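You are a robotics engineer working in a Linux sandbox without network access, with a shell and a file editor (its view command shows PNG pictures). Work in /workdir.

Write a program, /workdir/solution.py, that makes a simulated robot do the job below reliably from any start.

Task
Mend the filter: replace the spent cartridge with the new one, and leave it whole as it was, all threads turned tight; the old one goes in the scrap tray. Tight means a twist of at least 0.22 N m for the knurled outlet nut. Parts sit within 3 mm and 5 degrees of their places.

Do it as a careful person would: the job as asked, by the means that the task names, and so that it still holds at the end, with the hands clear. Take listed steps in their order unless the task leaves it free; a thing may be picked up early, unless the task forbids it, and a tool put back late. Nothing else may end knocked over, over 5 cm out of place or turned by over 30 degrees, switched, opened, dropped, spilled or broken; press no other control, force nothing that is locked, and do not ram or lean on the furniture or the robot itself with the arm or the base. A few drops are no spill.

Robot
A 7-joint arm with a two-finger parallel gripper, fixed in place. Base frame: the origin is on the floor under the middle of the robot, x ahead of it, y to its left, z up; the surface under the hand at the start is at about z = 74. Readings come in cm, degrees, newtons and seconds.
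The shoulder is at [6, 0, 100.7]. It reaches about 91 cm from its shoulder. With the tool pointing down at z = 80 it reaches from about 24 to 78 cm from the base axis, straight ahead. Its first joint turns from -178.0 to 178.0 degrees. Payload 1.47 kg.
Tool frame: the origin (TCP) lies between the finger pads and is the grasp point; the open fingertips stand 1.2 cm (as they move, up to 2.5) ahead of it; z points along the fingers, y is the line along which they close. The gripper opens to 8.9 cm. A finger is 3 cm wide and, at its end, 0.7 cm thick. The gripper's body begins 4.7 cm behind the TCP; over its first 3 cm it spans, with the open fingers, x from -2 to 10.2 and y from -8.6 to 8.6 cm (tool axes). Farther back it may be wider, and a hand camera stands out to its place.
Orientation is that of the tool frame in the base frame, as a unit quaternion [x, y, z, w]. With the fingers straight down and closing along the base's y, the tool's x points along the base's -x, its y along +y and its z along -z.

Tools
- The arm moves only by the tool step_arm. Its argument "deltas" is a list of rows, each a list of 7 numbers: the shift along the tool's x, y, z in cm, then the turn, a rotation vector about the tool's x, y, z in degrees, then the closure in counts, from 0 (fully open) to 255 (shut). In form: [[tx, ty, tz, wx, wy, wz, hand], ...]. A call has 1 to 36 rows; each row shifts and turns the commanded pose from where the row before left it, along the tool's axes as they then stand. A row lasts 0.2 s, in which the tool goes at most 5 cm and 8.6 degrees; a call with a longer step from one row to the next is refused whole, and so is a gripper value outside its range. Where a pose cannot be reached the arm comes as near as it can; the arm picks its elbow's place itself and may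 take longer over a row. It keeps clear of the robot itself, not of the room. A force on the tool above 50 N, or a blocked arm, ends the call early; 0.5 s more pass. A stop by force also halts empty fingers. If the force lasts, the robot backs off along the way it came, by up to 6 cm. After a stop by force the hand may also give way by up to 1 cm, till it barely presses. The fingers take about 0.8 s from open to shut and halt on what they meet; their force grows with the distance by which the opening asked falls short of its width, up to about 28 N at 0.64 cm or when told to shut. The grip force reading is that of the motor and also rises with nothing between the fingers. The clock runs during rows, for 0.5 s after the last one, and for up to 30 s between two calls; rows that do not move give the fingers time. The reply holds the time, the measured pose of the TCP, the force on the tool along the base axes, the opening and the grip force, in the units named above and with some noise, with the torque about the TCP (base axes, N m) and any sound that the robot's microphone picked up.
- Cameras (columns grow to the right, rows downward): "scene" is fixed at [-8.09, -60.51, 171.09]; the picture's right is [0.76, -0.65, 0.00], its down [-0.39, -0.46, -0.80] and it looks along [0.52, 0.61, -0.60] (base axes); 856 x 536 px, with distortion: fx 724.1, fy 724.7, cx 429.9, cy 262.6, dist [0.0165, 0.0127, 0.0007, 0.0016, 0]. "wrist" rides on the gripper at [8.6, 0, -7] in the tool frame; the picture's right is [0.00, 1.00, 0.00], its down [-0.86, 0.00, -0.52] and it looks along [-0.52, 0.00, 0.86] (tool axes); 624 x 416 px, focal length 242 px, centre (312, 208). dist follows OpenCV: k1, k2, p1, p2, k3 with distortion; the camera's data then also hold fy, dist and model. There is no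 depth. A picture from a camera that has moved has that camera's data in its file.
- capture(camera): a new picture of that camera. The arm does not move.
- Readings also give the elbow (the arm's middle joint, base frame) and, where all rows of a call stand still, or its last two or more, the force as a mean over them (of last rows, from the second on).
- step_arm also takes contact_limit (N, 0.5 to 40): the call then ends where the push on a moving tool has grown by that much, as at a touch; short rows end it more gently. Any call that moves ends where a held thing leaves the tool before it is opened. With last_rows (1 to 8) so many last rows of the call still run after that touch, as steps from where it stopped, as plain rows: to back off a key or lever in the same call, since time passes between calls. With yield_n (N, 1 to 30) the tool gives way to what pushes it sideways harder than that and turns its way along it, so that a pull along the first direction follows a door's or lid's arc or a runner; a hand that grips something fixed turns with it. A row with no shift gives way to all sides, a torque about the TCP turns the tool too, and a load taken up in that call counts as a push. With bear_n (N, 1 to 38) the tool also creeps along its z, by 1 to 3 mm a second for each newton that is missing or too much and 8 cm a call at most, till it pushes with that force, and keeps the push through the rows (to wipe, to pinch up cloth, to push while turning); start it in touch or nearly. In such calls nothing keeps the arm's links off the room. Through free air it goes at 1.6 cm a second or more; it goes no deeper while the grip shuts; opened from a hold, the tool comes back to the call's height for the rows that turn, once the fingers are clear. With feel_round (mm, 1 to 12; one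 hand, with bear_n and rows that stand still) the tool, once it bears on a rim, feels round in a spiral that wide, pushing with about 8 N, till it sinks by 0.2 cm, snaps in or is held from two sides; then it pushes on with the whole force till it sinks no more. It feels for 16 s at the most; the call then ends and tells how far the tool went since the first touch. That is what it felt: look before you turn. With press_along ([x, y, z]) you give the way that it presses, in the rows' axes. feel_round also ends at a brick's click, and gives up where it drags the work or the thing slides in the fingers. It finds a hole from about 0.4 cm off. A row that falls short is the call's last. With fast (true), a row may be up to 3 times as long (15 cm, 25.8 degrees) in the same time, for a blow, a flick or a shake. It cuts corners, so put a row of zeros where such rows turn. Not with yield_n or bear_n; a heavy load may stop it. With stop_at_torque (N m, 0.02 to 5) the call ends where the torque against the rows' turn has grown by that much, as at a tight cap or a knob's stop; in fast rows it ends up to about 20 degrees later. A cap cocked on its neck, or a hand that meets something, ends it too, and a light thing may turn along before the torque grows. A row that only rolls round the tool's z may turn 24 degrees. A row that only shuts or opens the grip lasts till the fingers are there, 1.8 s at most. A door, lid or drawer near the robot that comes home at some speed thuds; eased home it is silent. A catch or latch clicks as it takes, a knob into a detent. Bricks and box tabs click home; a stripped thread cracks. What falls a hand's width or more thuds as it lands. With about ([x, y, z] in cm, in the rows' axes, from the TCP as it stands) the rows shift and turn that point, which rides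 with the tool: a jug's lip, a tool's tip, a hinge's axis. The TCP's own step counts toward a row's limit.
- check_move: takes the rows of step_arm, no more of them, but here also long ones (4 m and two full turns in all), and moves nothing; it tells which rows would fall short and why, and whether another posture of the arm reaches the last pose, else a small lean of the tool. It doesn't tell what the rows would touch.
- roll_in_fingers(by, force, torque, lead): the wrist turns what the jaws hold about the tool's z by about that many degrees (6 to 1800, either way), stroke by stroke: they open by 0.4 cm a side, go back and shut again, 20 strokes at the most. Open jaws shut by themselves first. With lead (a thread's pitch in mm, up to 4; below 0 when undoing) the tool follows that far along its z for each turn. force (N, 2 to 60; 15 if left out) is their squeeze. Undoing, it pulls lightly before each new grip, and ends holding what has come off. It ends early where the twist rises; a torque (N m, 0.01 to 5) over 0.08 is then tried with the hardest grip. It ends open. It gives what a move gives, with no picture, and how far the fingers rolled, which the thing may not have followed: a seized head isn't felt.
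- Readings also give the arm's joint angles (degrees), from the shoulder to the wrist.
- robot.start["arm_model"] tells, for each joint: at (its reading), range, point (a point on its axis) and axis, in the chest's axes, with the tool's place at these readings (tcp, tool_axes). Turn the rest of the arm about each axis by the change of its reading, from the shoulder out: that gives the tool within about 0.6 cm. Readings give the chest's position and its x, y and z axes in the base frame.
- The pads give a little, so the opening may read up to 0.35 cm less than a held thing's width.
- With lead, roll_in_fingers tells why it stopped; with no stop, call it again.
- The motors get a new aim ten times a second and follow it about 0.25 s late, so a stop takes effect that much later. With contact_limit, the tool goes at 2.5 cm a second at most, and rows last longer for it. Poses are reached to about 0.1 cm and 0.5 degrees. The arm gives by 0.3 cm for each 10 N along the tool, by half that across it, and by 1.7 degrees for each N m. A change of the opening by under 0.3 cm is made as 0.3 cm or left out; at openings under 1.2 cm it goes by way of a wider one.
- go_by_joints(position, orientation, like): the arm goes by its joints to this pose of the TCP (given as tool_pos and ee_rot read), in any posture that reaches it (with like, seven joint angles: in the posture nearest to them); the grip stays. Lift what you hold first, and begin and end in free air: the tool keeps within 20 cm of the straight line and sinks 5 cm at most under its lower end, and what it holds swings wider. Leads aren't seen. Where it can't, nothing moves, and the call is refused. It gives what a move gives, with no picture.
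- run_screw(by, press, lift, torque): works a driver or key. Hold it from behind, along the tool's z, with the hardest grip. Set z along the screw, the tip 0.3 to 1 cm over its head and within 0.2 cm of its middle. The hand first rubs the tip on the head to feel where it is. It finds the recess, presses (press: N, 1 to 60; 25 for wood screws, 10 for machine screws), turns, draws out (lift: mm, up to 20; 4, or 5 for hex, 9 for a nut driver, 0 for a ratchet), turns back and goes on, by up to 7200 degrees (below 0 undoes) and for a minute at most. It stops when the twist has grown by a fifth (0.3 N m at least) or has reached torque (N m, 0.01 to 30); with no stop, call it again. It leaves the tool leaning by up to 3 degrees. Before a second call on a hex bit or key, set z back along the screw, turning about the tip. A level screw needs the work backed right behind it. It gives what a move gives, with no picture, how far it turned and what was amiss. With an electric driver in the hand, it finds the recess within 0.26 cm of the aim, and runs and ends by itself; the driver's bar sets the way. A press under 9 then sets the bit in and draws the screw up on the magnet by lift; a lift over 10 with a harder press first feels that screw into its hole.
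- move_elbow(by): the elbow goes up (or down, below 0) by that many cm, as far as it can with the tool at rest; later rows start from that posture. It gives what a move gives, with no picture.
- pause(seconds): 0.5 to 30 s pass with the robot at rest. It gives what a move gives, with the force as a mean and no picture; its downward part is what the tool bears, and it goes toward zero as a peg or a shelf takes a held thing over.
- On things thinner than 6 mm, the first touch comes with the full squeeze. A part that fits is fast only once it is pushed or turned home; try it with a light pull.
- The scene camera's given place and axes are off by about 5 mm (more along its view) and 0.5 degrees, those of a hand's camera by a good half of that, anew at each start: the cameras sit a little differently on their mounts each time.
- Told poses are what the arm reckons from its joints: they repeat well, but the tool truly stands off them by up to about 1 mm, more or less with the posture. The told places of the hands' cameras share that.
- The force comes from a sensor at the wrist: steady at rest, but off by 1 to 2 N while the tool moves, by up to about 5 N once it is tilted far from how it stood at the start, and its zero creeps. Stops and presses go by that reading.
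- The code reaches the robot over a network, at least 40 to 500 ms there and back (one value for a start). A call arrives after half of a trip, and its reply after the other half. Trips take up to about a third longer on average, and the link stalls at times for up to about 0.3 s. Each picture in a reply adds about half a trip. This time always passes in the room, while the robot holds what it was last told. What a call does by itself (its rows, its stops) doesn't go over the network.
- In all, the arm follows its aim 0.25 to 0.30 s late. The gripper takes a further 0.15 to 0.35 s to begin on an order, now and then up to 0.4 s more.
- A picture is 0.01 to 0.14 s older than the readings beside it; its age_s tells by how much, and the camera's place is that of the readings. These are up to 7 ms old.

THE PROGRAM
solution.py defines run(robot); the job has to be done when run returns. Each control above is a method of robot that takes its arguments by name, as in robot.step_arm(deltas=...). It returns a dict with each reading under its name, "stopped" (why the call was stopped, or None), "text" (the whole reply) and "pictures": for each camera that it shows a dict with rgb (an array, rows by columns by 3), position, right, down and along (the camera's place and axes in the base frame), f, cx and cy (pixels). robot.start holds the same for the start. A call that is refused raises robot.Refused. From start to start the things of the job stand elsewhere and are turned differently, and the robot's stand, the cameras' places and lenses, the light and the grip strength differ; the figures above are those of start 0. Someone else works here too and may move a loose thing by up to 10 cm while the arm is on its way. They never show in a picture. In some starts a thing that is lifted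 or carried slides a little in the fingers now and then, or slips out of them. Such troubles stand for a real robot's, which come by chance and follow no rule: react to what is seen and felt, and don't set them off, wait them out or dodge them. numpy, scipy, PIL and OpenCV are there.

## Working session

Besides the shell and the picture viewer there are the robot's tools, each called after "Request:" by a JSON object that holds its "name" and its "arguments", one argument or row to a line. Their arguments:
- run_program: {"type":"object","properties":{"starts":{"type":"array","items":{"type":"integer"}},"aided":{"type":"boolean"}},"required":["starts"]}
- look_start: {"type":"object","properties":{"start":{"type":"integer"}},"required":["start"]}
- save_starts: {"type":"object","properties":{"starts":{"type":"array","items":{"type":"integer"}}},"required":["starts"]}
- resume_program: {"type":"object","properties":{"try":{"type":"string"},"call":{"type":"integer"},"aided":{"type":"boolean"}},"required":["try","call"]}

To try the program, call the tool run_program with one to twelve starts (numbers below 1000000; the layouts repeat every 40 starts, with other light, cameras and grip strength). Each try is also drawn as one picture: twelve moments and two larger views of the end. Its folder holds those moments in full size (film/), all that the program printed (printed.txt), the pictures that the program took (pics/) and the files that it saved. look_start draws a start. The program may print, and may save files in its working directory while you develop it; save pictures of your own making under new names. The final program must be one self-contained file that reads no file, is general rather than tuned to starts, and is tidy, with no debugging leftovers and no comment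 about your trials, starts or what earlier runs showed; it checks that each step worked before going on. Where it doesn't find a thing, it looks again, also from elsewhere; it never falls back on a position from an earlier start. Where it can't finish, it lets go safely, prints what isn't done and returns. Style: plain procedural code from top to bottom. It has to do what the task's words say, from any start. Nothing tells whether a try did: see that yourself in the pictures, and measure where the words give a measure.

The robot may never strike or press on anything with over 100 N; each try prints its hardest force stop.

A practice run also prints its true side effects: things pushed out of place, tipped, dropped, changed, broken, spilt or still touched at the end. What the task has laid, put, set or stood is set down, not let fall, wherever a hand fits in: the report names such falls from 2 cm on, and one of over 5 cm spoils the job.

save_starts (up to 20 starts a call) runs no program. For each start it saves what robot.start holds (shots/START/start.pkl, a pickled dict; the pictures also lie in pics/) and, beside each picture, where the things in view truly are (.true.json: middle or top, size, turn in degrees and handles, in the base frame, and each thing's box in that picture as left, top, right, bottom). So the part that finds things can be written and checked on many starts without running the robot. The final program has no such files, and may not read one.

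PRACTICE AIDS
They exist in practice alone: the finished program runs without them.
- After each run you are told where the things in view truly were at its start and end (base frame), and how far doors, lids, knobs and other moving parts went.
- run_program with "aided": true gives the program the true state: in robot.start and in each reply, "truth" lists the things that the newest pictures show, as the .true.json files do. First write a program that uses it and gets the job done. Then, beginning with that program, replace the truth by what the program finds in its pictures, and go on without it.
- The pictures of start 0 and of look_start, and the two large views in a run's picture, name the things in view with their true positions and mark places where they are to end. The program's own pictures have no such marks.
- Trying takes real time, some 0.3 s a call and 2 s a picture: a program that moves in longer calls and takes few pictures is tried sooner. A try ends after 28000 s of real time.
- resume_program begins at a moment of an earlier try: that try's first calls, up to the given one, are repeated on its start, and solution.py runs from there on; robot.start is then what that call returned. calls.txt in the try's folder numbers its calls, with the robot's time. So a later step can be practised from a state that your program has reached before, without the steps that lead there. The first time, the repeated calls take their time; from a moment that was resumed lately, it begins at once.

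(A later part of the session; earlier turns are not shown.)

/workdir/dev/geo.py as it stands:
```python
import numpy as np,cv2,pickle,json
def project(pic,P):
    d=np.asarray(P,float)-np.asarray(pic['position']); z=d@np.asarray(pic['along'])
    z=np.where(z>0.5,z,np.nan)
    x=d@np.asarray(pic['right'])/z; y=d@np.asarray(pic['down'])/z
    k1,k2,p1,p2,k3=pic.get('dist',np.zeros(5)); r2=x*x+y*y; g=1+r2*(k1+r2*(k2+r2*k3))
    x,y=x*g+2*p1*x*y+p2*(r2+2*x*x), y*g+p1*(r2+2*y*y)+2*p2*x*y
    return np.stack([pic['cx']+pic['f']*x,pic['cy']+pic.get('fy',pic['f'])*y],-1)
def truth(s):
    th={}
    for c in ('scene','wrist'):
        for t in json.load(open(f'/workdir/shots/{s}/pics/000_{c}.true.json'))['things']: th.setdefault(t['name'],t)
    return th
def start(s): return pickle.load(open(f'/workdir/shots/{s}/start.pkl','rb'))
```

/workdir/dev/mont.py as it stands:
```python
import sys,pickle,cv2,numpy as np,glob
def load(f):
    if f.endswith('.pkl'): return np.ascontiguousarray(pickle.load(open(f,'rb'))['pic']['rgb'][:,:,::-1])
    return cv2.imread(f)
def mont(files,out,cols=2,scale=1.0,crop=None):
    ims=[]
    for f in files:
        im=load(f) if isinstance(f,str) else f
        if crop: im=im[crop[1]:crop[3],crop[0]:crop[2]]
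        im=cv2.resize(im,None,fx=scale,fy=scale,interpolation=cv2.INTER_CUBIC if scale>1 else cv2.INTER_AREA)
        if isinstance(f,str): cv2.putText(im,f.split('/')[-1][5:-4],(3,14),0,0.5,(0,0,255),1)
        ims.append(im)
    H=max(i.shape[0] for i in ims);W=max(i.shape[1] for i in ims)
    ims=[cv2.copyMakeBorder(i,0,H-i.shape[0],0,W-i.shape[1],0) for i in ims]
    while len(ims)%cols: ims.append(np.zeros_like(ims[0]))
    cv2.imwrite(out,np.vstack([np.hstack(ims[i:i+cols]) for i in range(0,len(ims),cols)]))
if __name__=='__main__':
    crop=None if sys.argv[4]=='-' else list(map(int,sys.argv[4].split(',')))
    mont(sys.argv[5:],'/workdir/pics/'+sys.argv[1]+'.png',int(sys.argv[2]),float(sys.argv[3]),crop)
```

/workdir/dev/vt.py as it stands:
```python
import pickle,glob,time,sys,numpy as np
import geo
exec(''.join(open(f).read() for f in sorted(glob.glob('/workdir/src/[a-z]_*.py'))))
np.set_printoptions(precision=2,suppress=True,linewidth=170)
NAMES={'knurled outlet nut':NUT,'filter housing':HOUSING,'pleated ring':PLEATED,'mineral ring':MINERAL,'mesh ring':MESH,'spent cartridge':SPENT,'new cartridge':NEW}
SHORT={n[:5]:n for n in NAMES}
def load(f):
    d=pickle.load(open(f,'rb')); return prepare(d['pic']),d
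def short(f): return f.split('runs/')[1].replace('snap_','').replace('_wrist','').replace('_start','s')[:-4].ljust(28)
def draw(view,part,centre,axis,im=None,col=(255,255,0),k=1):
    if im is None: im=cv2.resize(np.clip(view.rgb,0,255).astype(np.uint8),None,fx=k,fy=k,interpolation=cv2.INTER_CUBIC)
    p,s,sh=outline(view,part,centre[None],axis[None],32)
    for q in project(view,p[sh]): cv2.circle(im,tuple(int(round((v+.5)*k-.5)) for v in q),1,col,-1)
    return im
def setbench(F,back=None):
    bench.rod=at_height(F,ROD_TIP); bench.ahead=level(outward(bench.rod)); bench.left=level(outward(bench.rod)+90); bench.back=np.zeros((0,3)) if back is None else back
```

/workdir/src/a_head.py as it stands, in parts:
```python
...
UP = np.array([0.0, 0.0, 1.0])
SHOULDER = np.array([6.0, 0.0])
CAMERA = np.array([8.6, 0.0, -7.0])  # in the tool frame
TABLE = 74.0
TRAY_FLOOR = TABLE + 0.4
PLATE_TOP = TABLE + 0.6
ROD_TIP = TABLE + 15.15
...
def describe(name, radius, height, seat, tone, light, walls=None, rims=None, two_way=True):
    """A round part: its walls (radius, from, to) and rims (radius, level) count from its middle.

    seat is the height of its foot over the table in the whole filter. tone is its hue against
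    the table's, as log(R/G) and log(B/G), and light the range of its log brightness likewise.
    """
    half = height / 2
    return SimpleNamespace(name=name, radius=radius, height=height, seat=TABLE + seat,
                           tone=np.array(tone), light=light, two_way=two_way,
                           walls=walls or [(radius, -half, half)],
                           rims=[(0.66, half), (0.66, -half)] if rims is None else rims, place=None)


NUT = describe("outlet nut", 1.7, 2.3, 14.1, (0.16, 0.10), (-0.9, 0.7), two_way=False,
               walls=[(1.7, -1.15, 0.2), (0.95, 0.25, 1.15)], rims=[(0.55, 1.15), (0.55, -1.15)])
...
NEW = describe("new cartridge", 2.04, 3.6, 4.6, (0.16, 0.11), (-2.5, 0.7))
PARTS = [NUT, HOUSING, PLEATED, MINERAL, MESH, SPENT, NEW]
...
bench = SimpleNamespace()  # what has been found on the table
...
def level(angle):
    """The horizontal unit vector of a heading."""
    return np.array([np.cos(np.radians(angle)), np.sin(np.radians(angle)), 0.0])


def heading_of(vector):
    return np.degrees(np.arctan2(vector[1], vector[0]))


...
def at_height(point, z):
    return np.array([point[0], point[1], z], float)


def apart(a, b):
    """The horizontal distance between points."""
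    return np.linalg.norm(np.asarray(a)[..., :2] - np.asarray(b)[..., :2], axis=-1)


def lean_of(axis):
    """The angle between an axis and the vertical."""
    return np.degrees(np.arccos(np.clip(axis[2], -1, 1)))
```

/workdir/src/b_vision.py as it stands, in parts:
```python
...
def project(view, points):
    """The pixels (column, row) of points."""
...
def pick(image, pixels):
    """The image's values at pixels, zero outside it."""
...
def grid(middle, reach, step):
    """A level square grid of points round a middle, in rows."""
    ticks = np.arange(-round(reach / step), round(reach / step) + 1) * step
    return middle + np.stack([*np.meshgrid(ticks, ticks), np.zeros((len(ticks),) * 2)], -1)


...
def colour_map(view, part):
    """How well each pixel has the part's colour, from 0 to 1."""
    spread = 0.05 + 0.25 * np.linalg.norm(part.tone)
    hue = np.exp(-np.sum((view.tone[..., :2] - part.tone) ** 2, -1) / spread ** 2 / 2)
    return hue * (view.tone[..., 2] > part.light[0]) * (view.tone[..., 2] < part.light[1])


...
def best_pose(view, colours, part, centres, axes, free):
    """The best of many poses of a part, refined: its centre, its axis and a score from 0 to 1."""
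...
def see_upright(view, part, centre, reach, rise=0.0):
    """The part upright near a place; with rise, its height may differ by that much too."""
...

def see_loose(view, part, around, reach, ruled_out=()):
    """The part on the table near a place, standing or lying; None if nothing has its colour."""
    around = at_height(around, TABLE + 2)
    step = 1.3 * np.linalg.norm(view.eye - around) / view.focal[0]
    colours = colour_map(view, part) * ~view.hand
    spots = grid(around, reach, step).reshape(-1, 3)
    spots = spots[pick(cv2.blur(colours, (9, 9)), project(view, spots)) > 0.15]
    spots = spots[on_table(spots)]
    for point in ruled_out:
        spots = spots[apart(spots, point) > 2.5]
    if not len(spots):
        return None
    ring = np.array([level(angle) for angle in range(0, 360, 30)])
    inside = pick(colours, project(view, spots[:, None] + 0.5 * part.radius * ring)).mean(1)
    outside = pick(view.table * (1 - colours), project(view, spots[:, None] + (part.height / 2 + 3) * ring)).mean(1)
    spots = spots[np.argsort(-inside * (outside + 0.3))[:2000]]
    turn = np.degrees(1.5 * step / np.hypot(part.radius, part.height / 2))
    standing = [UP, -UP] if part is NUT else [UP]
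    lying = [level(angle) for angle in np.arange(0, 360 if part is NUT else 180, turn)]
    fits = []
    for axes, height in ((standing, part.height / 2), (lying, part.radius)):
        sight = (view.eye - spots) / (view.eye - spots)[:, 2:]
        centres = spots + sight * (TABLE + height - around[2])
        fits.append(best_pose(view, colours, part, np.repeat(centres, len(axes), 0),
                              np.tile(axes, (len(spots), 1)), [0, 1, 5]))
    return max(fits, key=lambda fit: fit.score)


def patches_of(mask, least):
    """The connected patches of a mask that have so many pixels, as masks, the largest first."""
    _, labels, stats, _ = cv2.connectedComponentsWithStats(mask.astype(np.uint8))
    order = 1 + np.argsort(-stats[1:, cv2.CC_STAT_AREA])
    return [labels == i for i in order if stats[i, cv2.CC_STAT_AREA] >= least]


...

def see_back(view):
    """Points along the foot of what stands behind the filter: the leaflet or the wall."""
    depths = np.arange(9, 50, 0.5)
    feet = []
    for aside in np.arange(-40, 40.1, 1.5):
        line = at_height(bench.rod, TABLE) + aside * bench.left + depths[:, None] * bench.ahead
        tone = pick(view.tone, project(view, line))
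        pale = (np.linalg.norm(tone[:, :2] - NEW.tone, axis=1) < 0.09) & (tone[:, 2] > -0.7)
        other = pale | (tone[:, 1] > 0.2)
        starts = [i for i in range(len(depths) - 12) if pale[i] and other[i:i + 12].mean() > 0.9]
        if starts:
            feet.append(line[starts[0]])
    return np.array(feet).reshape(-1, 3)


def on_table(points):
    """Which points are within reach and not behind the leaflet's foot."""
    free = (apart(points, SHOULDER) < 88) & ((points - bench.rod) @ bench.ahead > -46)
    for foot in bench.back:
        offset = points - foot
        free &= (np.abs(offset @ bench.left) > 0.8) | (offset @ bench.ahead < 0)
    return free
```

```bash
cd /workdir/dev; ls ../src
cat > t4.py <<'E'
from vt import *
for run in sorted(glob.glob('../runs/010_*')):
    s=int(run.split('start')[1])%40; F=np.array(geo.truth(s)['filter housing']['centre']); setbench(F)
    v,d=load(glob.glob(run+'/snap_002*')[0]); bench.back=see_back(v)
    o=bench.back-bench.rod; print(run,len(o),np.round(o@bench.ahead)[::4].astype(int))
    for f in sorted(glob.glob(run+'/snap_*wrist*')):
        tag=f.split('_wrist_')[-1][:-4]; kind=tag.split('_')[0]
        if kind not in('survey','near','survey0'): continue
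        v,d=load(f); n='new cartridge' if kind=='survey0' else SHORT[tag[-5:]]; T=d['truth'][n]; c=np.array(T['centre']); t=time.time()
        if c[2]>80: continue
        r=see_loose(v,NAMES[n],c+[1,1,0],4) if kind=='near' else see_loose(v,NAMES[n],F-10*bench.ahead,40,[F])
        print('  ',short(f)[7:],T['tilt'],T['yaw'],*(['none'] if r is None else [r.centre-c,'lean %.0f h %.0f | %.2f %.2f %.1fs'%(lean_of(r.axis),heading_of(r.axis),r.support,r.hue,time.time()-t)]))
E
python3 t4.py
```

```text
a_head.py
b_vision.py
../runs/010_start0 46 [31 28 21 15  9 12 13 16 18 21 24 36]
   00_survey0            0 4.0 [0.36 0.21 0.  ] lean 0 h 0 | 0.75 0.92 0.9s
   41_survey_mesh        0 -118.0 [24.17 22.49  1.44] lean 90 h 104 | 0.86 0.94 0.8s
   44_near_mesh          0 -118.0 [0.42 0.14 0.05] lean 0 h 0 | 0.81 0.77 0.8s
   49_survey_spent       0 -38.0 [0.4  0.25 0.  ] lean 0 h 0 | 0.83 0.80 0.7s
   52_near_spent         0 -38.0 [0.28 0.47 0.  ] lean 0 h 0 | 0.95 0.95 0.5s
../runs/010_start11 33 [17 14 15 16 16 18 18 20 31]
   000_survey0           0 -170.0 [-0.17  0.09  0.  ] lean 0 h 0 | 0.82 0.97 0.9s
../runs/010_start14 30 [ 9 12  9 10 10 13 14 16]
   000_survey0           0 -7.0 [0.33 0.12 0.  ] lean 0 h 0 | 0.77 0.95 0.9s
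   017_survey_filte      90 -87.0 [0.15 0.13 0.05] lean 90 h -177 | 0.78 0.74 1.1s
   020_near_filte        90 -87.0 [0.02 0.02 0.05] lean 90 h 3 | 0.93 0.78 1.3s
   025_survey_pleat      90 -136.0 [13.75 11.45 -0.06] lean 90 h 96 | 0.57 0.78 0.6s
   028_near_pleat        90 -136.0 [ 0.15 -0.03 -0.06] lean 90 h 134 | 0.89 0.51 0.5s
   033_survey_miner      0 -43.0 [0.14 0.16 0.  ] lean 0 h 0 | 0.85 0.73 0.4s
   036_near_miner        0 -43.0 [ 0.21 -0.02  0.  ] lean 0 h 0 | 0.96 0.98 0.5s
   041_survey_mesh       0 -109.0 [32.34 17.71  1.44] lean 90 h 98 | 0.90 0.96 0.8s
../runs/010_start15 54 [35 37 33 22 13  9 13 14 10 11 12 14 16 25]
   000_survey0           0 47.0 [0.15 0.24 0.  ] lean 0 h 0 | 0.81 0.94 0.9s
   017_survey_filte      90 -98.0 [0.15 0.16 0.05] lean 90 h 172 | 0.89 0.85 1.2s
   020_near_filte        90 -98.0 [-0.03  0.1   0.05] lean 90 h 172 | 0.90 0.80 1.5s
   025_survey_pleat      180 108.0 [ 0.07 -0.09  0.05] lean 0 h 0 | 0.90 0.90 0.7s
   028_near_pleat        180 108.0 [ 0.14 -0.06  0.05] lean 0 h 0 | 0.98 0.84 0.4s
   033_survey_miner      0 -86.0 [ 0.18 -0.11  0.  ] lean 0 h 0 | 0.94 0.37 0.4s
   036_near_miner        0 -86.0 [ 0.13 -0.12  0.  ] lean 0 h 0 | 0.96 0.94 0.6s
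   041_survey_mesh       0 -98.0 [ 25.14 -32.63   1.44] lean 90 h 84 | 0.74 0.94 0.7s
   044_near_mesh         0 -98.0 [0.27 0.23 1.44] lean 90 h 34 | 0.47 0.55 0.6s
../runs/010_start25 48 [42 26 23 21 18 16 21 11 14 22 30 38]
   000_survey0           0 -129.0 [0.29 0.52 0.  ] lean 0 h 0 | 0.83 0.93 0.8s
   017_survey_filte      0 -80.0 [0.17 0.43 0.  ] lean 0 h 0 | 0.74 0.49 1.1s
   020_near_filte        0 -80.0 [0.02 0.39 0.  ] lean 0 h 0 | 0.86 0.64 1.2s
../runs/010_start34 42 [32 23 19 18 18 18 17 23 17 20 36]
   000_survey0           0 2.0 [-0.01  0.24  0.  ] lean 0 h 0 | 0.83 0.98 0.9s
   009_survey_knurl      0 -171.0 [-0.06  0.28  0.05] lean 0 h 0 | 0.93 0.98 1.3s
   012_near_knurl        0 -171.0 [-0.07  0.24  0.05] lean 0 h 0 | 0.92 0.98 1.1s
   017_survey_filte      90 -72.0 [ 44.19 -23.63   0.05] lean 90 h 101 | 0.34 0.36 1.2s
   020_near_filte        90 -72.0 [-0.25  0.18  0.05] lean 90 h 18 | 0.91 0.86 1.4s
   025_survey_pleat      0 -73.0 [17.76 12.25  1.24] lean 90 h 90 | 0.67 0.75 0.9s
   028_near_pleat        0 -73.0 [0.51 0.41 1.24] lean 90 h 24 | 0.54 0.75 1.4s
   033_survey_miner      0 -97.0 [-0.08  0.34  0.  ] lean 0 h 0 | 0.84 0.85 0.5s
   036_near_miner        0 -97.0 [0.05 0.62 0.94] lean 90 h 66 | 0.54 0.78 1.3s
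   041_survey_mesh       180 -174.0 [33.42 26.98  1.44] lean 90 h 45 | 0.70 0.88 0.9s
   046_survey_spent      0 -49.0 [0.04 0.3  0.  ] lean 0 h 0 | 0.83 0.69 0.7s
   049_near_spent        0 -49.0 [-0.15  0.15  0.  ] lean 0 h 0 | 0.91 0.94 0.7s
../runs/010_start42 54 [38 38 32 21 13 13 14 14 14 15 15 16 26 39]
   000_survey0           0 140.0 [ 0.27 -0.16  0.  ] lean 0 h 0 | 0.77 0.93 1.0s
   017_survey_filte      0 -97.0 [ 0.34 -0.13  0.  ] lean 0 h 0 | 0.80 0.53 1.3s
   020_near_filte        0 -97.0 [ 0.35 -0.13  0.  ] lean 0 h 0 | 0.87 0.56 1.5s
../runs/010_start59 35 [10  9  9 10  9 12 14 17 20]
   000_survey0           0 86.0 [0.33 0.05 0.  ] lean 0 h 0 | 0.82 0.96 1.0s
   033_survey_miner      0 170.0 [ 16.35 -20.38   0.94] lean 90 h 71 | 0.83 0.38 0.4s
   036_near_miner        0 170.0 none
   049_survey_spent      0 169.0 [-30.26  52.86   0.24] lean 90 h 49 | 0.61 0.21 0.7s
   052_near_spent        0 169.0 [ 0.16 -0.07  0.  ] lean 0 h 0 | 0.96 0.93 0.6s
```

```bash
cd /workdir/dev; cat > t5.py <<'E'
from vt import *
import mont
ims=[]
for s,k in ((0,'041'),(14,'025'),(15,'044'),(34,'017'),(34,'025'),(34,'028'),(34,'036'),(59,'033'),(59,'049')):
    run=f'../runs/010_start{s}'; F=np.array(geo.truth(s%40)['filter housing']['centre']); setbench(F)
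    v,d=load(glob.glob(run+'/snap_002*')[0]); bench.back=see_back(v)
    f=glob.glob(run+f'/snap_{k}*')[0]; tag=f.split('_wrist_')[-1][:-4]; kind=tag.split('_')[0]
    v,d=load(f); n=SHORT[tag[-5:]]; c=np.array(d['truth'][n]['centre'])
    r=see_loose(v,NAMES[n],c+[1,1,0],4) if kind=='near' else see_loose(v,NAMES[n],F-10*bench.ahead,40,[F])
    im=draw(v,NAMES[n],r.centre,r.axis)
    for q in project(v,bench.back): cv2.circle(im,tuple(q.astype(int).tolist()),2,(255,0,0),-1)
    cv2.drawMarker(im,tuple(project(v,c).astype(int).tolist()),(255,0,255)); ims.append(im[:,:,::-1].copy())
mont.mont(ims,'../pics/a.png',3)
E
python3 t5.py
```

```text
(no output)
```

View /workdir/pics/a.png

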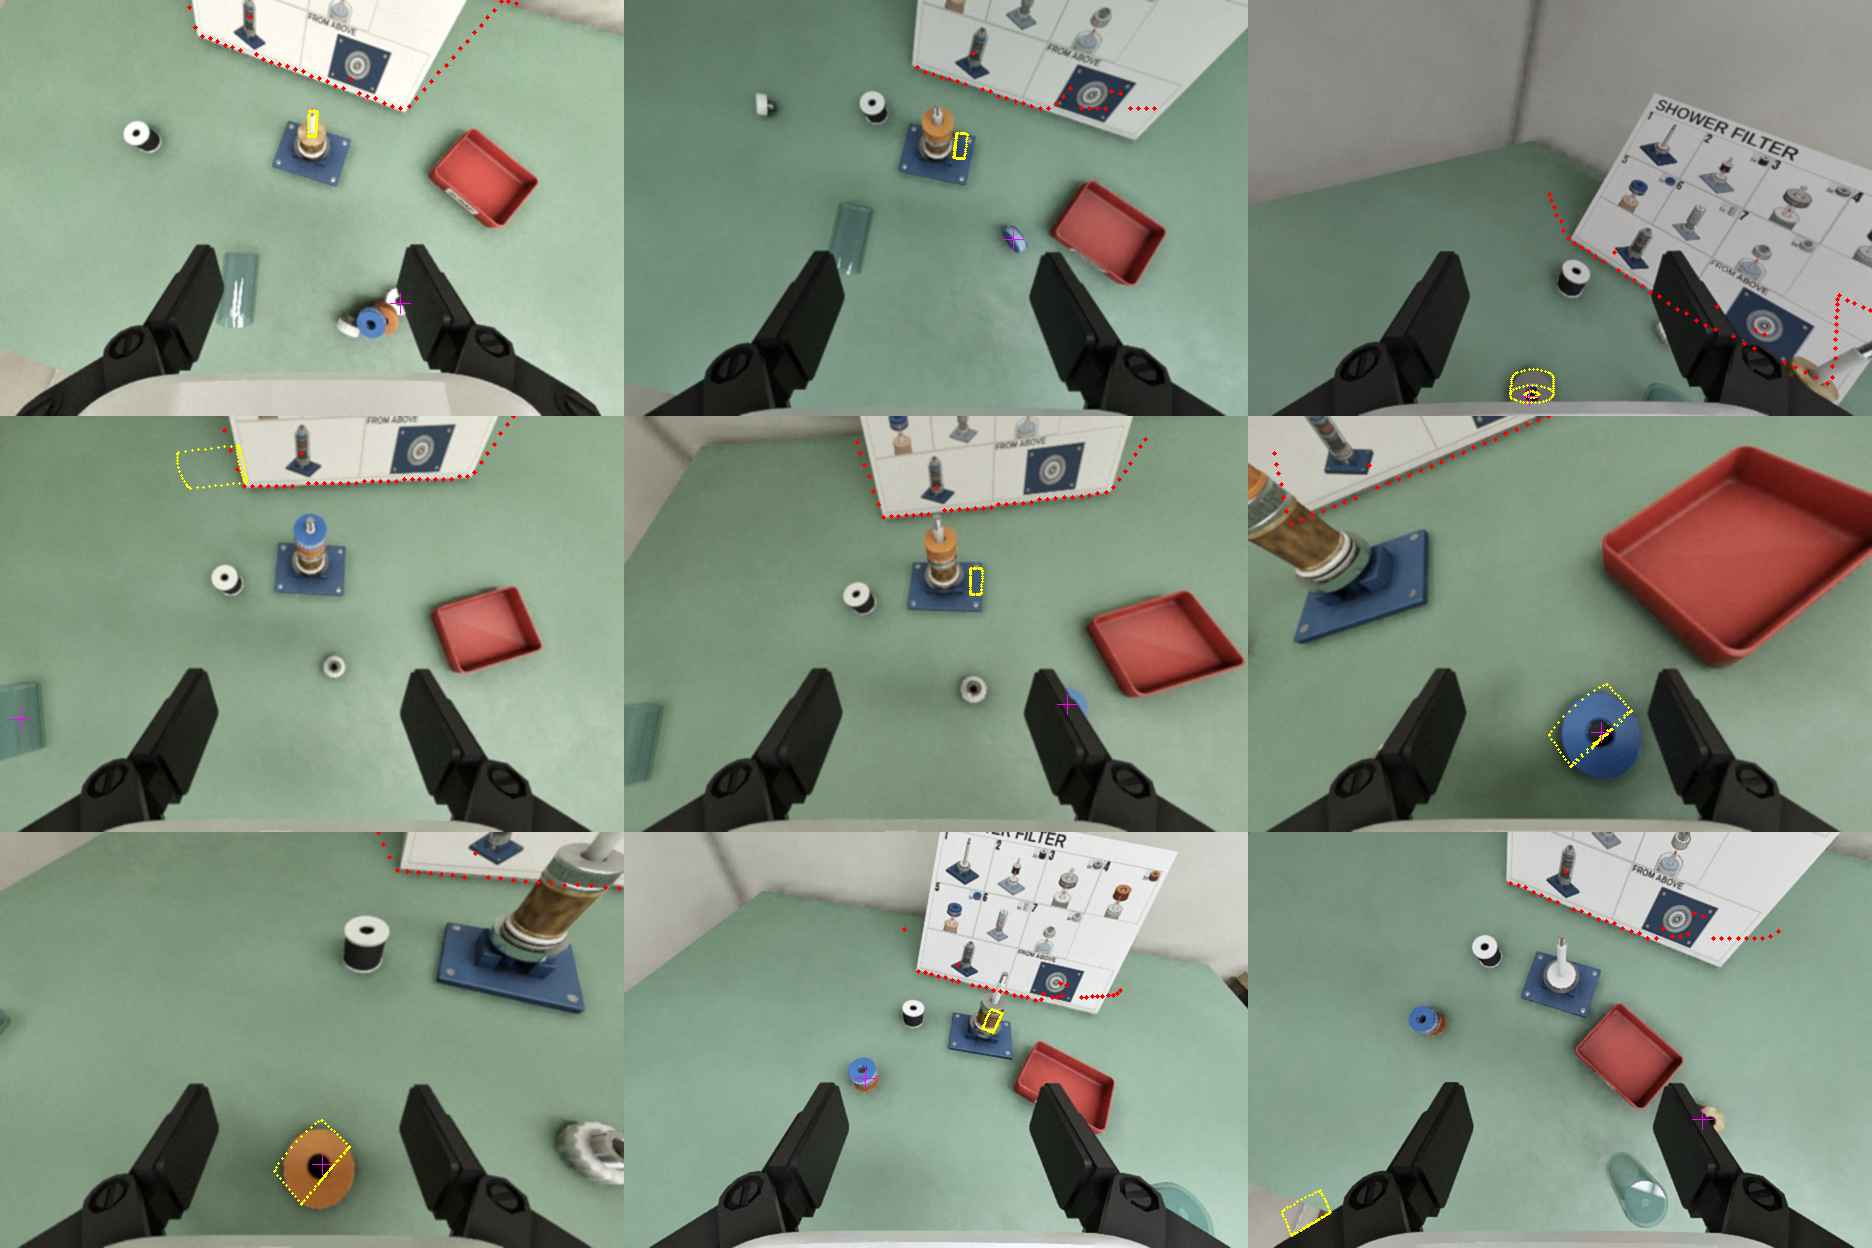

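```bash
cd /workdir/src && python3 - <<'E'
s=open('b_vision.py').read()
a=s.index('def see_loose'); b=s.index('def patches_of')
s=s[:a]+'''def filter_mask(view):
    """The pixels that the filter's column covers."""
    mask = np.zeros(view.table.shape, np.uint8)
    for radius, top in ((2.6, stack_top()), (0.8, ROD_TIP)):
        ends = [at_height(bench.rod, z) + radius * COMPASS for z in (TABLE + 3, top)]
        cv2.fillConvexPoly(mask, cv2.convexHull(project(view, np.concatenate(ends)).astype(np.int32)), 1)
    return mask > 0


def see_loose(view, part, around, reach, ruled_out=()):
    """The part near a place on the table, standing or lying; None if nothing has its colour."""
    around = at_height(around, floor_at(around) + 2)
    pixel = np.linalg.norm(view.eye - around) / view.focal[0]
    colours = colour_map(view, part) * ~view.hand * ~filter_mask(view)
    spots = grid(around, reach, 1.3 * pixel).reshape(-1, 3)
    spots = spots[pick(cv2.blur(colours, (int(2.5 / pixel),) * 2), project(view, spots)) > 0.15]
    spots = spots[on_table(spots)]
    for point in ruled_out:
        spots = spots[apart(spots, point) > 2.5]
    if not len(spots):
        return None

    def round_about(image, points, radius):
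        return pick(image, project(view, points[..., None, :] + radius * COMPASS)).mean(-1)

    size = np.hypot(part.radius, part.height / 2)
    promise = round_about(colours, spots, 0.6 * part.radius) + round_about(colours, spots, 0.2)
    promise *= 0.3 + round_about(view.table * (1 - colours), spots, size + 1.2)
    spots = spots[np.argsort(-promise)[:3000]]
    sight = (view.eye - spots) / (view.eye - spots)[:, 2:]
    turns = np.arange(0, 360 if part is NUT else 180, np.degrees(2 * pixel / size))
    fits = []
    for axes, height in (([UP], part.height / 2), ([level(turn) for turn in turns], part.radius)):
        centres = np.repeat(spots + sight * (height - 2), len(axes), 0)
        fit = best_pose(view, colours, part, centres, np.tile(axes, (len(spots), 1)), [0, 1, 5])
        fit.score *= min(1, 1.3 - round_about(colours, fit.centre, size + 0.8))
        fit.alone = round_about(view.table, fit.centre, size + 1.2)
        fits.append(fit)
    return max(fits, key=lambda fit: fit.score)


'''+s[b:]
a=s.index('def see_back'); b=s.index('def on_table')
s=s[:a]+'''def see_back(view):
    """Points along the foot of what stands behind the filter: the leaflet or the wall."""
    depths = np.arange(-5, 55, 0.5)
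    feet = []
    for aside in np.arange(-45, 45.1, 1.5):
        line = at_height(bench.rod, TABLE) + aside * bench.left + depths[:, None] * bench.ahead
        tone = pick(view.tone, project(view, line))
        pale = (np.linalg.norm(tone[:, :2] - NEW.tone, axis=1) < 0.09) & (tone[:, 2] > -0.7)
        pale &= apart(line, bench.rod) > 7
        printed = np.linalg.norm(tone[:, :2], axis=1) > 0.1
        starts = [i for i in range(len(depths) - 18) if pale[i:i + 3].all() and printed[i:i + 18].mean() > 0.85]
        if starts:
            feet.append(line[starts[0]])
    return np.array(feet).reshape(-1, 3)


'''
s+='''# ---------------------------------------------------------------- what stands where

def on_table(points):
    """Which points are within reach and not behind the leaflet's foot."""
    free = (apart(points, SHOULDER) < 88) & ((points - bench.rod) @ bench.ahead > -46)
    for foot in bench.back:
        offset = points - foot
        free &= (np.abs(offset @ bench.left) > 1.6) | (offset @ bench.ahead < 0)
    return free


def within(point, rectangle, half_length, half_width):
    offset = point - rectangle.middle
    return (abs(offset @ level(rectangle.heading)) < half_length
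            and abs(offset @ level(rectangle.heading + 90)) < half_width)


def floor_at(point):
    """The height of what a loose part rests on at a place."""
    if bench.tray and within(point, bench.tray, 7.0, 5.5):
        return TRAY_FLOOR
    return PLATE_TOP if apart(point, bench.rod) < 6.0 else TABLE


def stack_top():
    """The height of the filter's column without its rod."""
    return max([NEW.seat] + [part.seat + part.height for part in PARTS if part.on_rod])


'''
open('b_vision.py','w').write(s)
s=open('a_head.py').read()
s=s.replace("else rims, place=None)","else rims,\n                           centre=None, axis=UP, on_rod=False)")
s=s.replace("SHOULDER =","COMPASS = np.array([[np.cos(a), np.sin(a), 0.0] for a in np.arange(16) * np.pi / 8])\nSHOULDER =",1)
open('a_head.py','w').write(s)
E
cd ../dev; cat >> vt.py <<'E'
bench.tray=None
E
sed -i "s/        if c\[2\]>80: continue/        if c[2]>80: continue\n        for k,p in NAMES.items(): p.on_rod=apart(d['truth'][k]['centre'],F)<1/" t4.py; python3 t4.py | awk '{ if ($0 !~ /survey0/) print }'
cat > t6.py <<'E'
from vt import *
for r0 in (0.36,0.39):
  TIP=describe('tip',r0,0.1,15,(0.16,0.1),(-9,9),walls=[(r0,-0.05,0.05)],rims=[])
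  print(r0)
  for f in sorted(glob.glob('../runs/007_start7/snap_*align*')+glob.glob('../runs/007_start7/snap_*_up_*')[:5]+glob.glob('../runs/007_start7/snap_*_over_*')[:5]+glob.glob('../runs/010_start34/snap_*_rod_*')[:6]):
    v,d=load(f); s=int(f.split('start')[1].split('/')[0]); F=at_height(geo.truth(s)['filter housing']['centre'],ROD_TIP-0.05)
    e=np.array([.36,-.15,-.35]) if s==7 else np.array([-.15,.15,.3]); v.eye=v.eye-e
    r=see_upright(v,TIP,F,0.3); print(short(f),r.centre-F,'%.2f'%r.support,v.eye-F)
for run in sorted(glob.glob('../runs/010_*')):
    s=int(run.split('start')[1])%40; F=at_height(geo.truth(s)['filter housing']['centre'],89.25); out=[]
    for k in ('003','004','005','006'):
        v,d=load(glob.glob(run+f'/snap_{k}*')[0]); r=see_upright(v,NUT,F,1.0,0.8 if k=='003' else 0); out.append((r.centre-F,r.support))
    print(run[8:],*['%s %.2f'%o for o in out],'mean',(out[1][0]+out[3][0])/2)
d=pickle.load(open('../runs/010_start34/snap_051_wrist_rod_bare.pkl','rb'))['state']; print({k:d[k] for k in('tool_pos','ee_rot','joint angles','stopped')}, d['text'].split('chest axes')[-1][-200:])
E
python3 t6.py
```

```text
../runs/010_start0 50 [30 32 27 20 13  9 14 14 16 19 22 24 38]
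   41_survey_mesh        0 -118.0 [13.51 51.47  0.05] lean 0 h 0 | 0.55 0.77 1.2s
   44_near_mesh          0 -118.0 [0.42 0.14 0.05] lean 0 h 0 | 0.80 0.77 1.3s
   49_survey_spent       0 -38.0 [0.4  0.25 0.  ] lean 0 h 0 | 0.83 0.80 0.8s
   52_near_spent         0 -38.0 [0.28 0.47 0.  ] lean 0 h 0 | 0.95 0.95 0.7s
../runs/010_start11 37 [22 17 14 15 16 17 18 19 19 41]
../runs/010_start14 37 [ 8  5  4 14  8 10 12 15 18 46]
   017_survey_filte      90 -87.0 [0.36 0.14 0.05] lean 90 h 3 | 0.78 0.74 1.6s
   020_near_filte        90 -87.0 [-0.18  0.01  0.05] lean 90 h -177 | 0.93 0.78 1.9s
   025_survey_pleat      90 -136.0 [13.78 12.05 -0.06] lean 90 h 94 | 0.64 0.53 0.8s
   028_near_pleat        90 -136.0 [ 0.15 -0.03 -0.06] lean 90 h 134 | 0.89 0.51 0.6s
   033_survey_miner      0 -43.0 [0.14 0.16 0.  ] lean 0 h 0 | 0.85 0.73 0.4s
   036_near_miner        0 -43.0 [ 0.21 -0.02  0.  ] lean 0 h 0 | 0.96 0.98 0.6s
   041_survey_mesh       0 -109.0 [-0.04 -0.13  0.05] lean 0 h 0 | 0.83 0.86 1.0s
../runs/010_start15 61 [34 36 36 31 21 12  5  7 14  9 11 12 14 18 26 34]
   017_survey_filte      90 -98.0 [0.15 0.16 0.05] lean 90 h 172 | 0.89 0.85 1.6s
   020_near_filte        90 -98.0 [-0.03  0.1   0.05] lean 90 h 172 | 0.90 0.80 1.8s
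   025_survey_pleat      180 108.0 [ 0.07 -0.09  0.05] lean 0 h 0 | 0.90 0.90 0.8s
   028_near_pleat        180 108.0 [ 0.13 -0.06  0.05] lean 0 h 0 | 0.98 0.84 0.5s
   033_survey_miner      0 -86.0 [ 0.18 -0.11  0.  ] lean 0 h 0 | 0.94 0.37 0.4s
   036_near_miner        0 -86.0 [ 0.13 -0.12  0.  ] lean 0 h 0 | 0.96 0.94 0.9s
   041_survey_mesh       0 -98.0 [18.16  7.63  0.05] lean 0 h 0 | 0.58 0.85 1.1s
   044_near_mesh         0 -98.0 [0.24 0.4  1.44] lean 90 h 46 | 0.49 0.60 0.6s
../runs/010_start25 52 [43 27 24 21 19 17 14 12 13 22 29 37 35]
   017_survey_filte      0 -80.0 [0.17 0.43 0.  ] lean 0 h 0 | 0.74 0.49 1.5s
   020_near_filte        0 -80.0 [0.02 0.39 0.  ] lean 0 h 0 | 0.85 0.64 1.3s
../runs/010_start34 59 [39 31 22 18 18 18 18 17 17 17 23 39 44 45 46]
   009_survey_knurl      0 -171.0 [-0.06  0.28  0.05] lean 0 h 0 | 0.93 0.98 1.7s
   012_near_knurl        0 -171.0 [-0.07  0.24  0.05] lean 0 h 0 | 0.92 0.98 1.2s
   017_survey_filte      90 -72.0 [ 20.6  -30.52   2.4 ] lean 0 h 0 | 0.42 0.25 1.7s
   020_near_filte        90 -72.0 [-0.25  0.18  0.05] lean 90 h 18 | 0.91 0.86 1.8s
   025_survey_pleat      0 -73.0 [17.76 12.25  1.24] lean 90 h 90 | 0.67 0.75 1.0s
   028_near_pleat        0 -73.0 [-0.03  0.07  0.05] lean 0 h 0 | 0.87 0.83 1.8s
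   033_survey_miner      0 -97.0 [-0.08  0.34  0.  ] lean 0 h 0 | 0.84 0.85 0.5s
   036_near_miner        0 -97.0 [-0.16  0.16  0.  ] lean 0 h 0 | 0.89 0.90 1.6s
   041_survey_mesh       180 -174.0 [33.41 26.98  1.44] lean 90 h 48 | 0.70 0.88 1.1s
   046_survey_spent      0 -49.0 [0.04 0.3  0.  ] lean 0 h 0 | 0.83 0.69 0.7s
   049_near_spent        0 -49.0 [-0.15  0.15  0.  ] lean 0 h 0 | 0.91 0.94 0.7s
../runs/010_start42 60 [37 38 38 30 19 13 21 22 14 15 15 15 18 28 36]
   017_survey_filte      0 -97.0 [ 0.34 -0.13  0.  ] lean 0 h 0 | 0.80 0.53 1.6s
   020_near_filte        0 -97.0 [ 0.35 -0.13  0.  ] lean 0 h 0 | 0.87 0.56 1.5s
../runs/010_start59 38 [13 10  6  4 10  9 12 15 17 21]
   033_survey_miner      0 170.0 [-0.57 -0.44  0.  ] lean 0 h 0 | 0.60 0.28 0.3s
   036_near_miner        0 170.0 none
   049_survey_spent      0 169.0 [ 0.21 -0.07  0.  ] lean 0 h 0 | 0.57 0.27 0.7s
   052_near_spent        0 169.0 [ 0.16 -0.07  0.  ] lean 0 h 0 | 0.96 0.93 0.7s
0.36
007s7/007_up_filte           [0.   0.31 0.  ] 0.97 [-0.3  -0.01 22.09]
007s7/011_over_pleat         [-0.05  0.02  0.  ] 0.88 [-0.65  0.16 14.18]
007s7/014_up_pleat           [-0.03 -0.    0.  ] 0.88 [-0.62 -0.01 15.85]
007s7/035_up_spent           [ 0.22 -0.23  0.  ] 0.55 [-0.42  0.03 16.47]
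007s7/040_over_new c         [-0.28 -0.28  0.  ] 0.00 [ 1.92 13.2   4.37]
007s7/045_align_new c        [-0.03  0.03  0.  ] 0.77 [-0.39  0.08 15.76]
007s7/048_over_mesh          [0.34 0.34 0.  ] 0.00 [-20.89 -26.13   7.94]
007s7/051_up_mesh            [ 0.47 -0.11  0.  ] 0.28 [-20.85 -26.12  21.42]
007s7/053_align_mesh         [ 0.21 -0.31  0.  ] 0.56 [-0.33  0.09 15.2 ]
007s7/059_up_miner           [0.31 0.26 0.  ] 0.71 [-15.29  18.47  15.87]
007s7/061_align_miner        [ 0.14 -0.36  0.  ] 0.56 [-0.33  0.13 15.2 ]
007s7/064_over_pleat         [ 0.31 -0.31  0.  ] 0.00 [-12.79   8.68   2.49]
007s7/069_align_pleat        [-0.03 -0.02  0.  ] 0.86 [-0.4   0.07 15.21]
007s7/072_over_filte         [ 0.21 -0.21  0.  ] 0.00 [-12.24  40.14  11.04]
007s7/077_align_filte        [-0.03  0.    0.  ] 0.50 [-0.37  0.11 21.38]
007s7/083_nutalign           [-0.43  0.09  0.  ] 0.64 [ 8.19 -0.04 10.71]
010s34/014_rod_filte         [0.09 0.04 0.  ] 0.99 [ 0.07 -0.19 14.61]
010s34/022_rod_pleat         [-0.03 -0.08  0.  ] 0.57 [ 0.13 -0.14 14.71]
010s34/030_rod_miner         [-0.01 -0.03  0.  ] 0.85 [-2.59 -1.58 13.28]
010s34/038_rod_mesh          [-0.03 -0.04  0.  ] 0.80 [-2.55 -1.6  13.29]
010s34/043_rod_spent         [-0.01 -0.03  0.  ] 0.86 [-2.56 -1.5  13.26]
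010s34/051_rod_bare          [-0.01 -0.06  0.  ] 0.91 [-2.61 -1.56 13.21]
0.39
007s7/007_up_filte           [0.01 0.32 0.  ] 0.98 [-0.3  -0.01 22.09]
007s7/011_over_pleat         [-0.03  0.01  0.  ] 0.99 [-0.65  0.16 14.18]
007s7/014_up_pleat           [-0.01  0.01  0.  ] 0.99 [-0.62 -0.01 15.85]
007s7/035_up_spent           [ 0.18 -0.24  0.  ] 0.55 [-0.42  0.03 16.47]
007s7/040_over_new c         [-0.28 -0.28  0.  ] 0.00 [ 1.92 13.2   4.37]
007s7/045_align_new c        [-0.    0.02  0.  ] 0.94 [-0.39  0.08 15.76]
007s7/048_over_mesh          [0.34 0.34 0.  ] 0.00 [-20.89 -26.13   7.94]
007s7/051_up_mesh            [ 0.55 -0.04  0.  ] 0.27 [-20.85 -26.12  21.42]
007s7/053_align_mesh         [-0.02 -0.02  0.  ] 0.79 [-0.33  0.09 15.2 ]
007s7/059_up_miner           [0.34 0.21 0.  ] 0.67 [-15.29  18.47  15.87]
007s7/061_align_miner        [0.37 0.17 0.  ] 0.60 [-0.33  0.13 15.2 ]
007s7/064_over_pleat         [ 0.31 -0.31  0.  ] 0.00 [-12.79   8.68   2.49]
007s7/069_align_pleat        [-0.01 -0.01  0.  ] 0.99 [-0.4   0.07 15.21]
007s7/072_over_filte         [ 0.21 -0.21  0.  ] 0.00 [-12.24  40.14  11.04]
007s7/077_align_filte        [-0.02  0.04  0.  ] 0.44 [-0.37  0.11 21.38]
007s7/083_nutalign           [-0.5   0.09  0.  ] 0.64 [ 8.19 -0.04 10.71]
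010s34/014_rod_filte         [0.16 0.14 0.  ] 0.70 [ 0.07 -0.19 14.61]
010s34/022_rod_pleat         [ 0.   -0.07  0.  ] 0.64 [ 0.13 -0.14 14.71]
010s34/030_rod_miner         [ 0.   -0.02  0.  ] 0.89 [-2.59 -1.58 13.28]
010s34/038_rod_mesh          [-0.01 -0.03  0.  ] 0.87 [-2.55 -1.6  13.29]
010s34/043_rod_spent         [ 0.   -0.02  0.  ] 0.82 [-2.56 -1.5  13.26]
010s34/051_rod_bare          [ 0.01 -0.03  0.  ] 0.77 [-2.61 -1.56 13.21]
010_start0 [ 0.42  0.28 -0.6 ] 0.87 [-0.2   0.44  0.  ] 0.57 [0.48 0.3  0.  ] 0.56 [ 0.3  -0.35  0.  ] 0.59 mean [0.05 0.04 0.  ]
010_start11 [-0.23  0.08  0.52] 0.85 [-0.3  -0.53  0.  ] 0.57 [-0.33 -0.11  0.  ] 0.55 [ 0.27 -0.15  0.  ] 0.57 mean [-0.01 -0.34  0.  ]
010_start14 [0.11 0.06 0.23] 0.85 [0.05 0.14 0.  ] 0.64 [ 0.14 -0.02  0.  ] 0.62 [ 0.05 -0.1   0.  ] 0.62 mean [0.05 0.02 0.  ]
010_start15 [ 0.14 -0.05  0.04] 0.88 [0.03 0.02 0.  ] 0.70 [ 0.16 -0.04  0.  ] 0.69 [ 0.07 -0.17  0.  ] 0.68 mean [ 0.05 -0.07  0.  ]
010_start25 [ 0.08  0.37 -0.16] 0.88 [-0.32 -0.12  0.  ] 0.73 [0.01 0.38 0.  ] 0.68 [0.5  0.06 0.  ] 0.70 mean [ 0.09 -0.03  0.  ]
010_start34 [-0.08  0.21  0.  ] 0.86 [-0.24 -0.03  0.  ] 0.69 [-0.13  0.16  0.  ] 0.65 [0.06 0.03 0.  ] 0.67 mean [-0.09 -0.    0.  ]
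010_start42 [ 0.17 -0.24  0.06] 0.87 [0.3  0.41 0.  ] 0.71 [ 0.24 -0.25  0.  ] 0.67 [-0.4  -0.21  0.  ] 0.67 mean [-0.05  0.1   0.  ]
010_start59 [ 0.17 -0.02 -0.04] 0.91 [0.12 0.23 0.  ] 0.73 [ 0.2  -0.04  0.  ] 0.69 [-0.05 -0.05  0.  ] 0.71 mean [0.04 0.09 0.  ]
{'tool_pos': [70.07, 3.88, 91.71], 'ee_rot': [0.864, 0.003, 0.499, -0.066], 'joint angles': [107.0, -84.5, -92.0, 121.4, -138.5, 45.6, 72.1], 'stopped': None} : [[1.0, 0.0, 0.0], [0.0, 1.0, 0.0], [0.0, 0.0, 1.0]]
```

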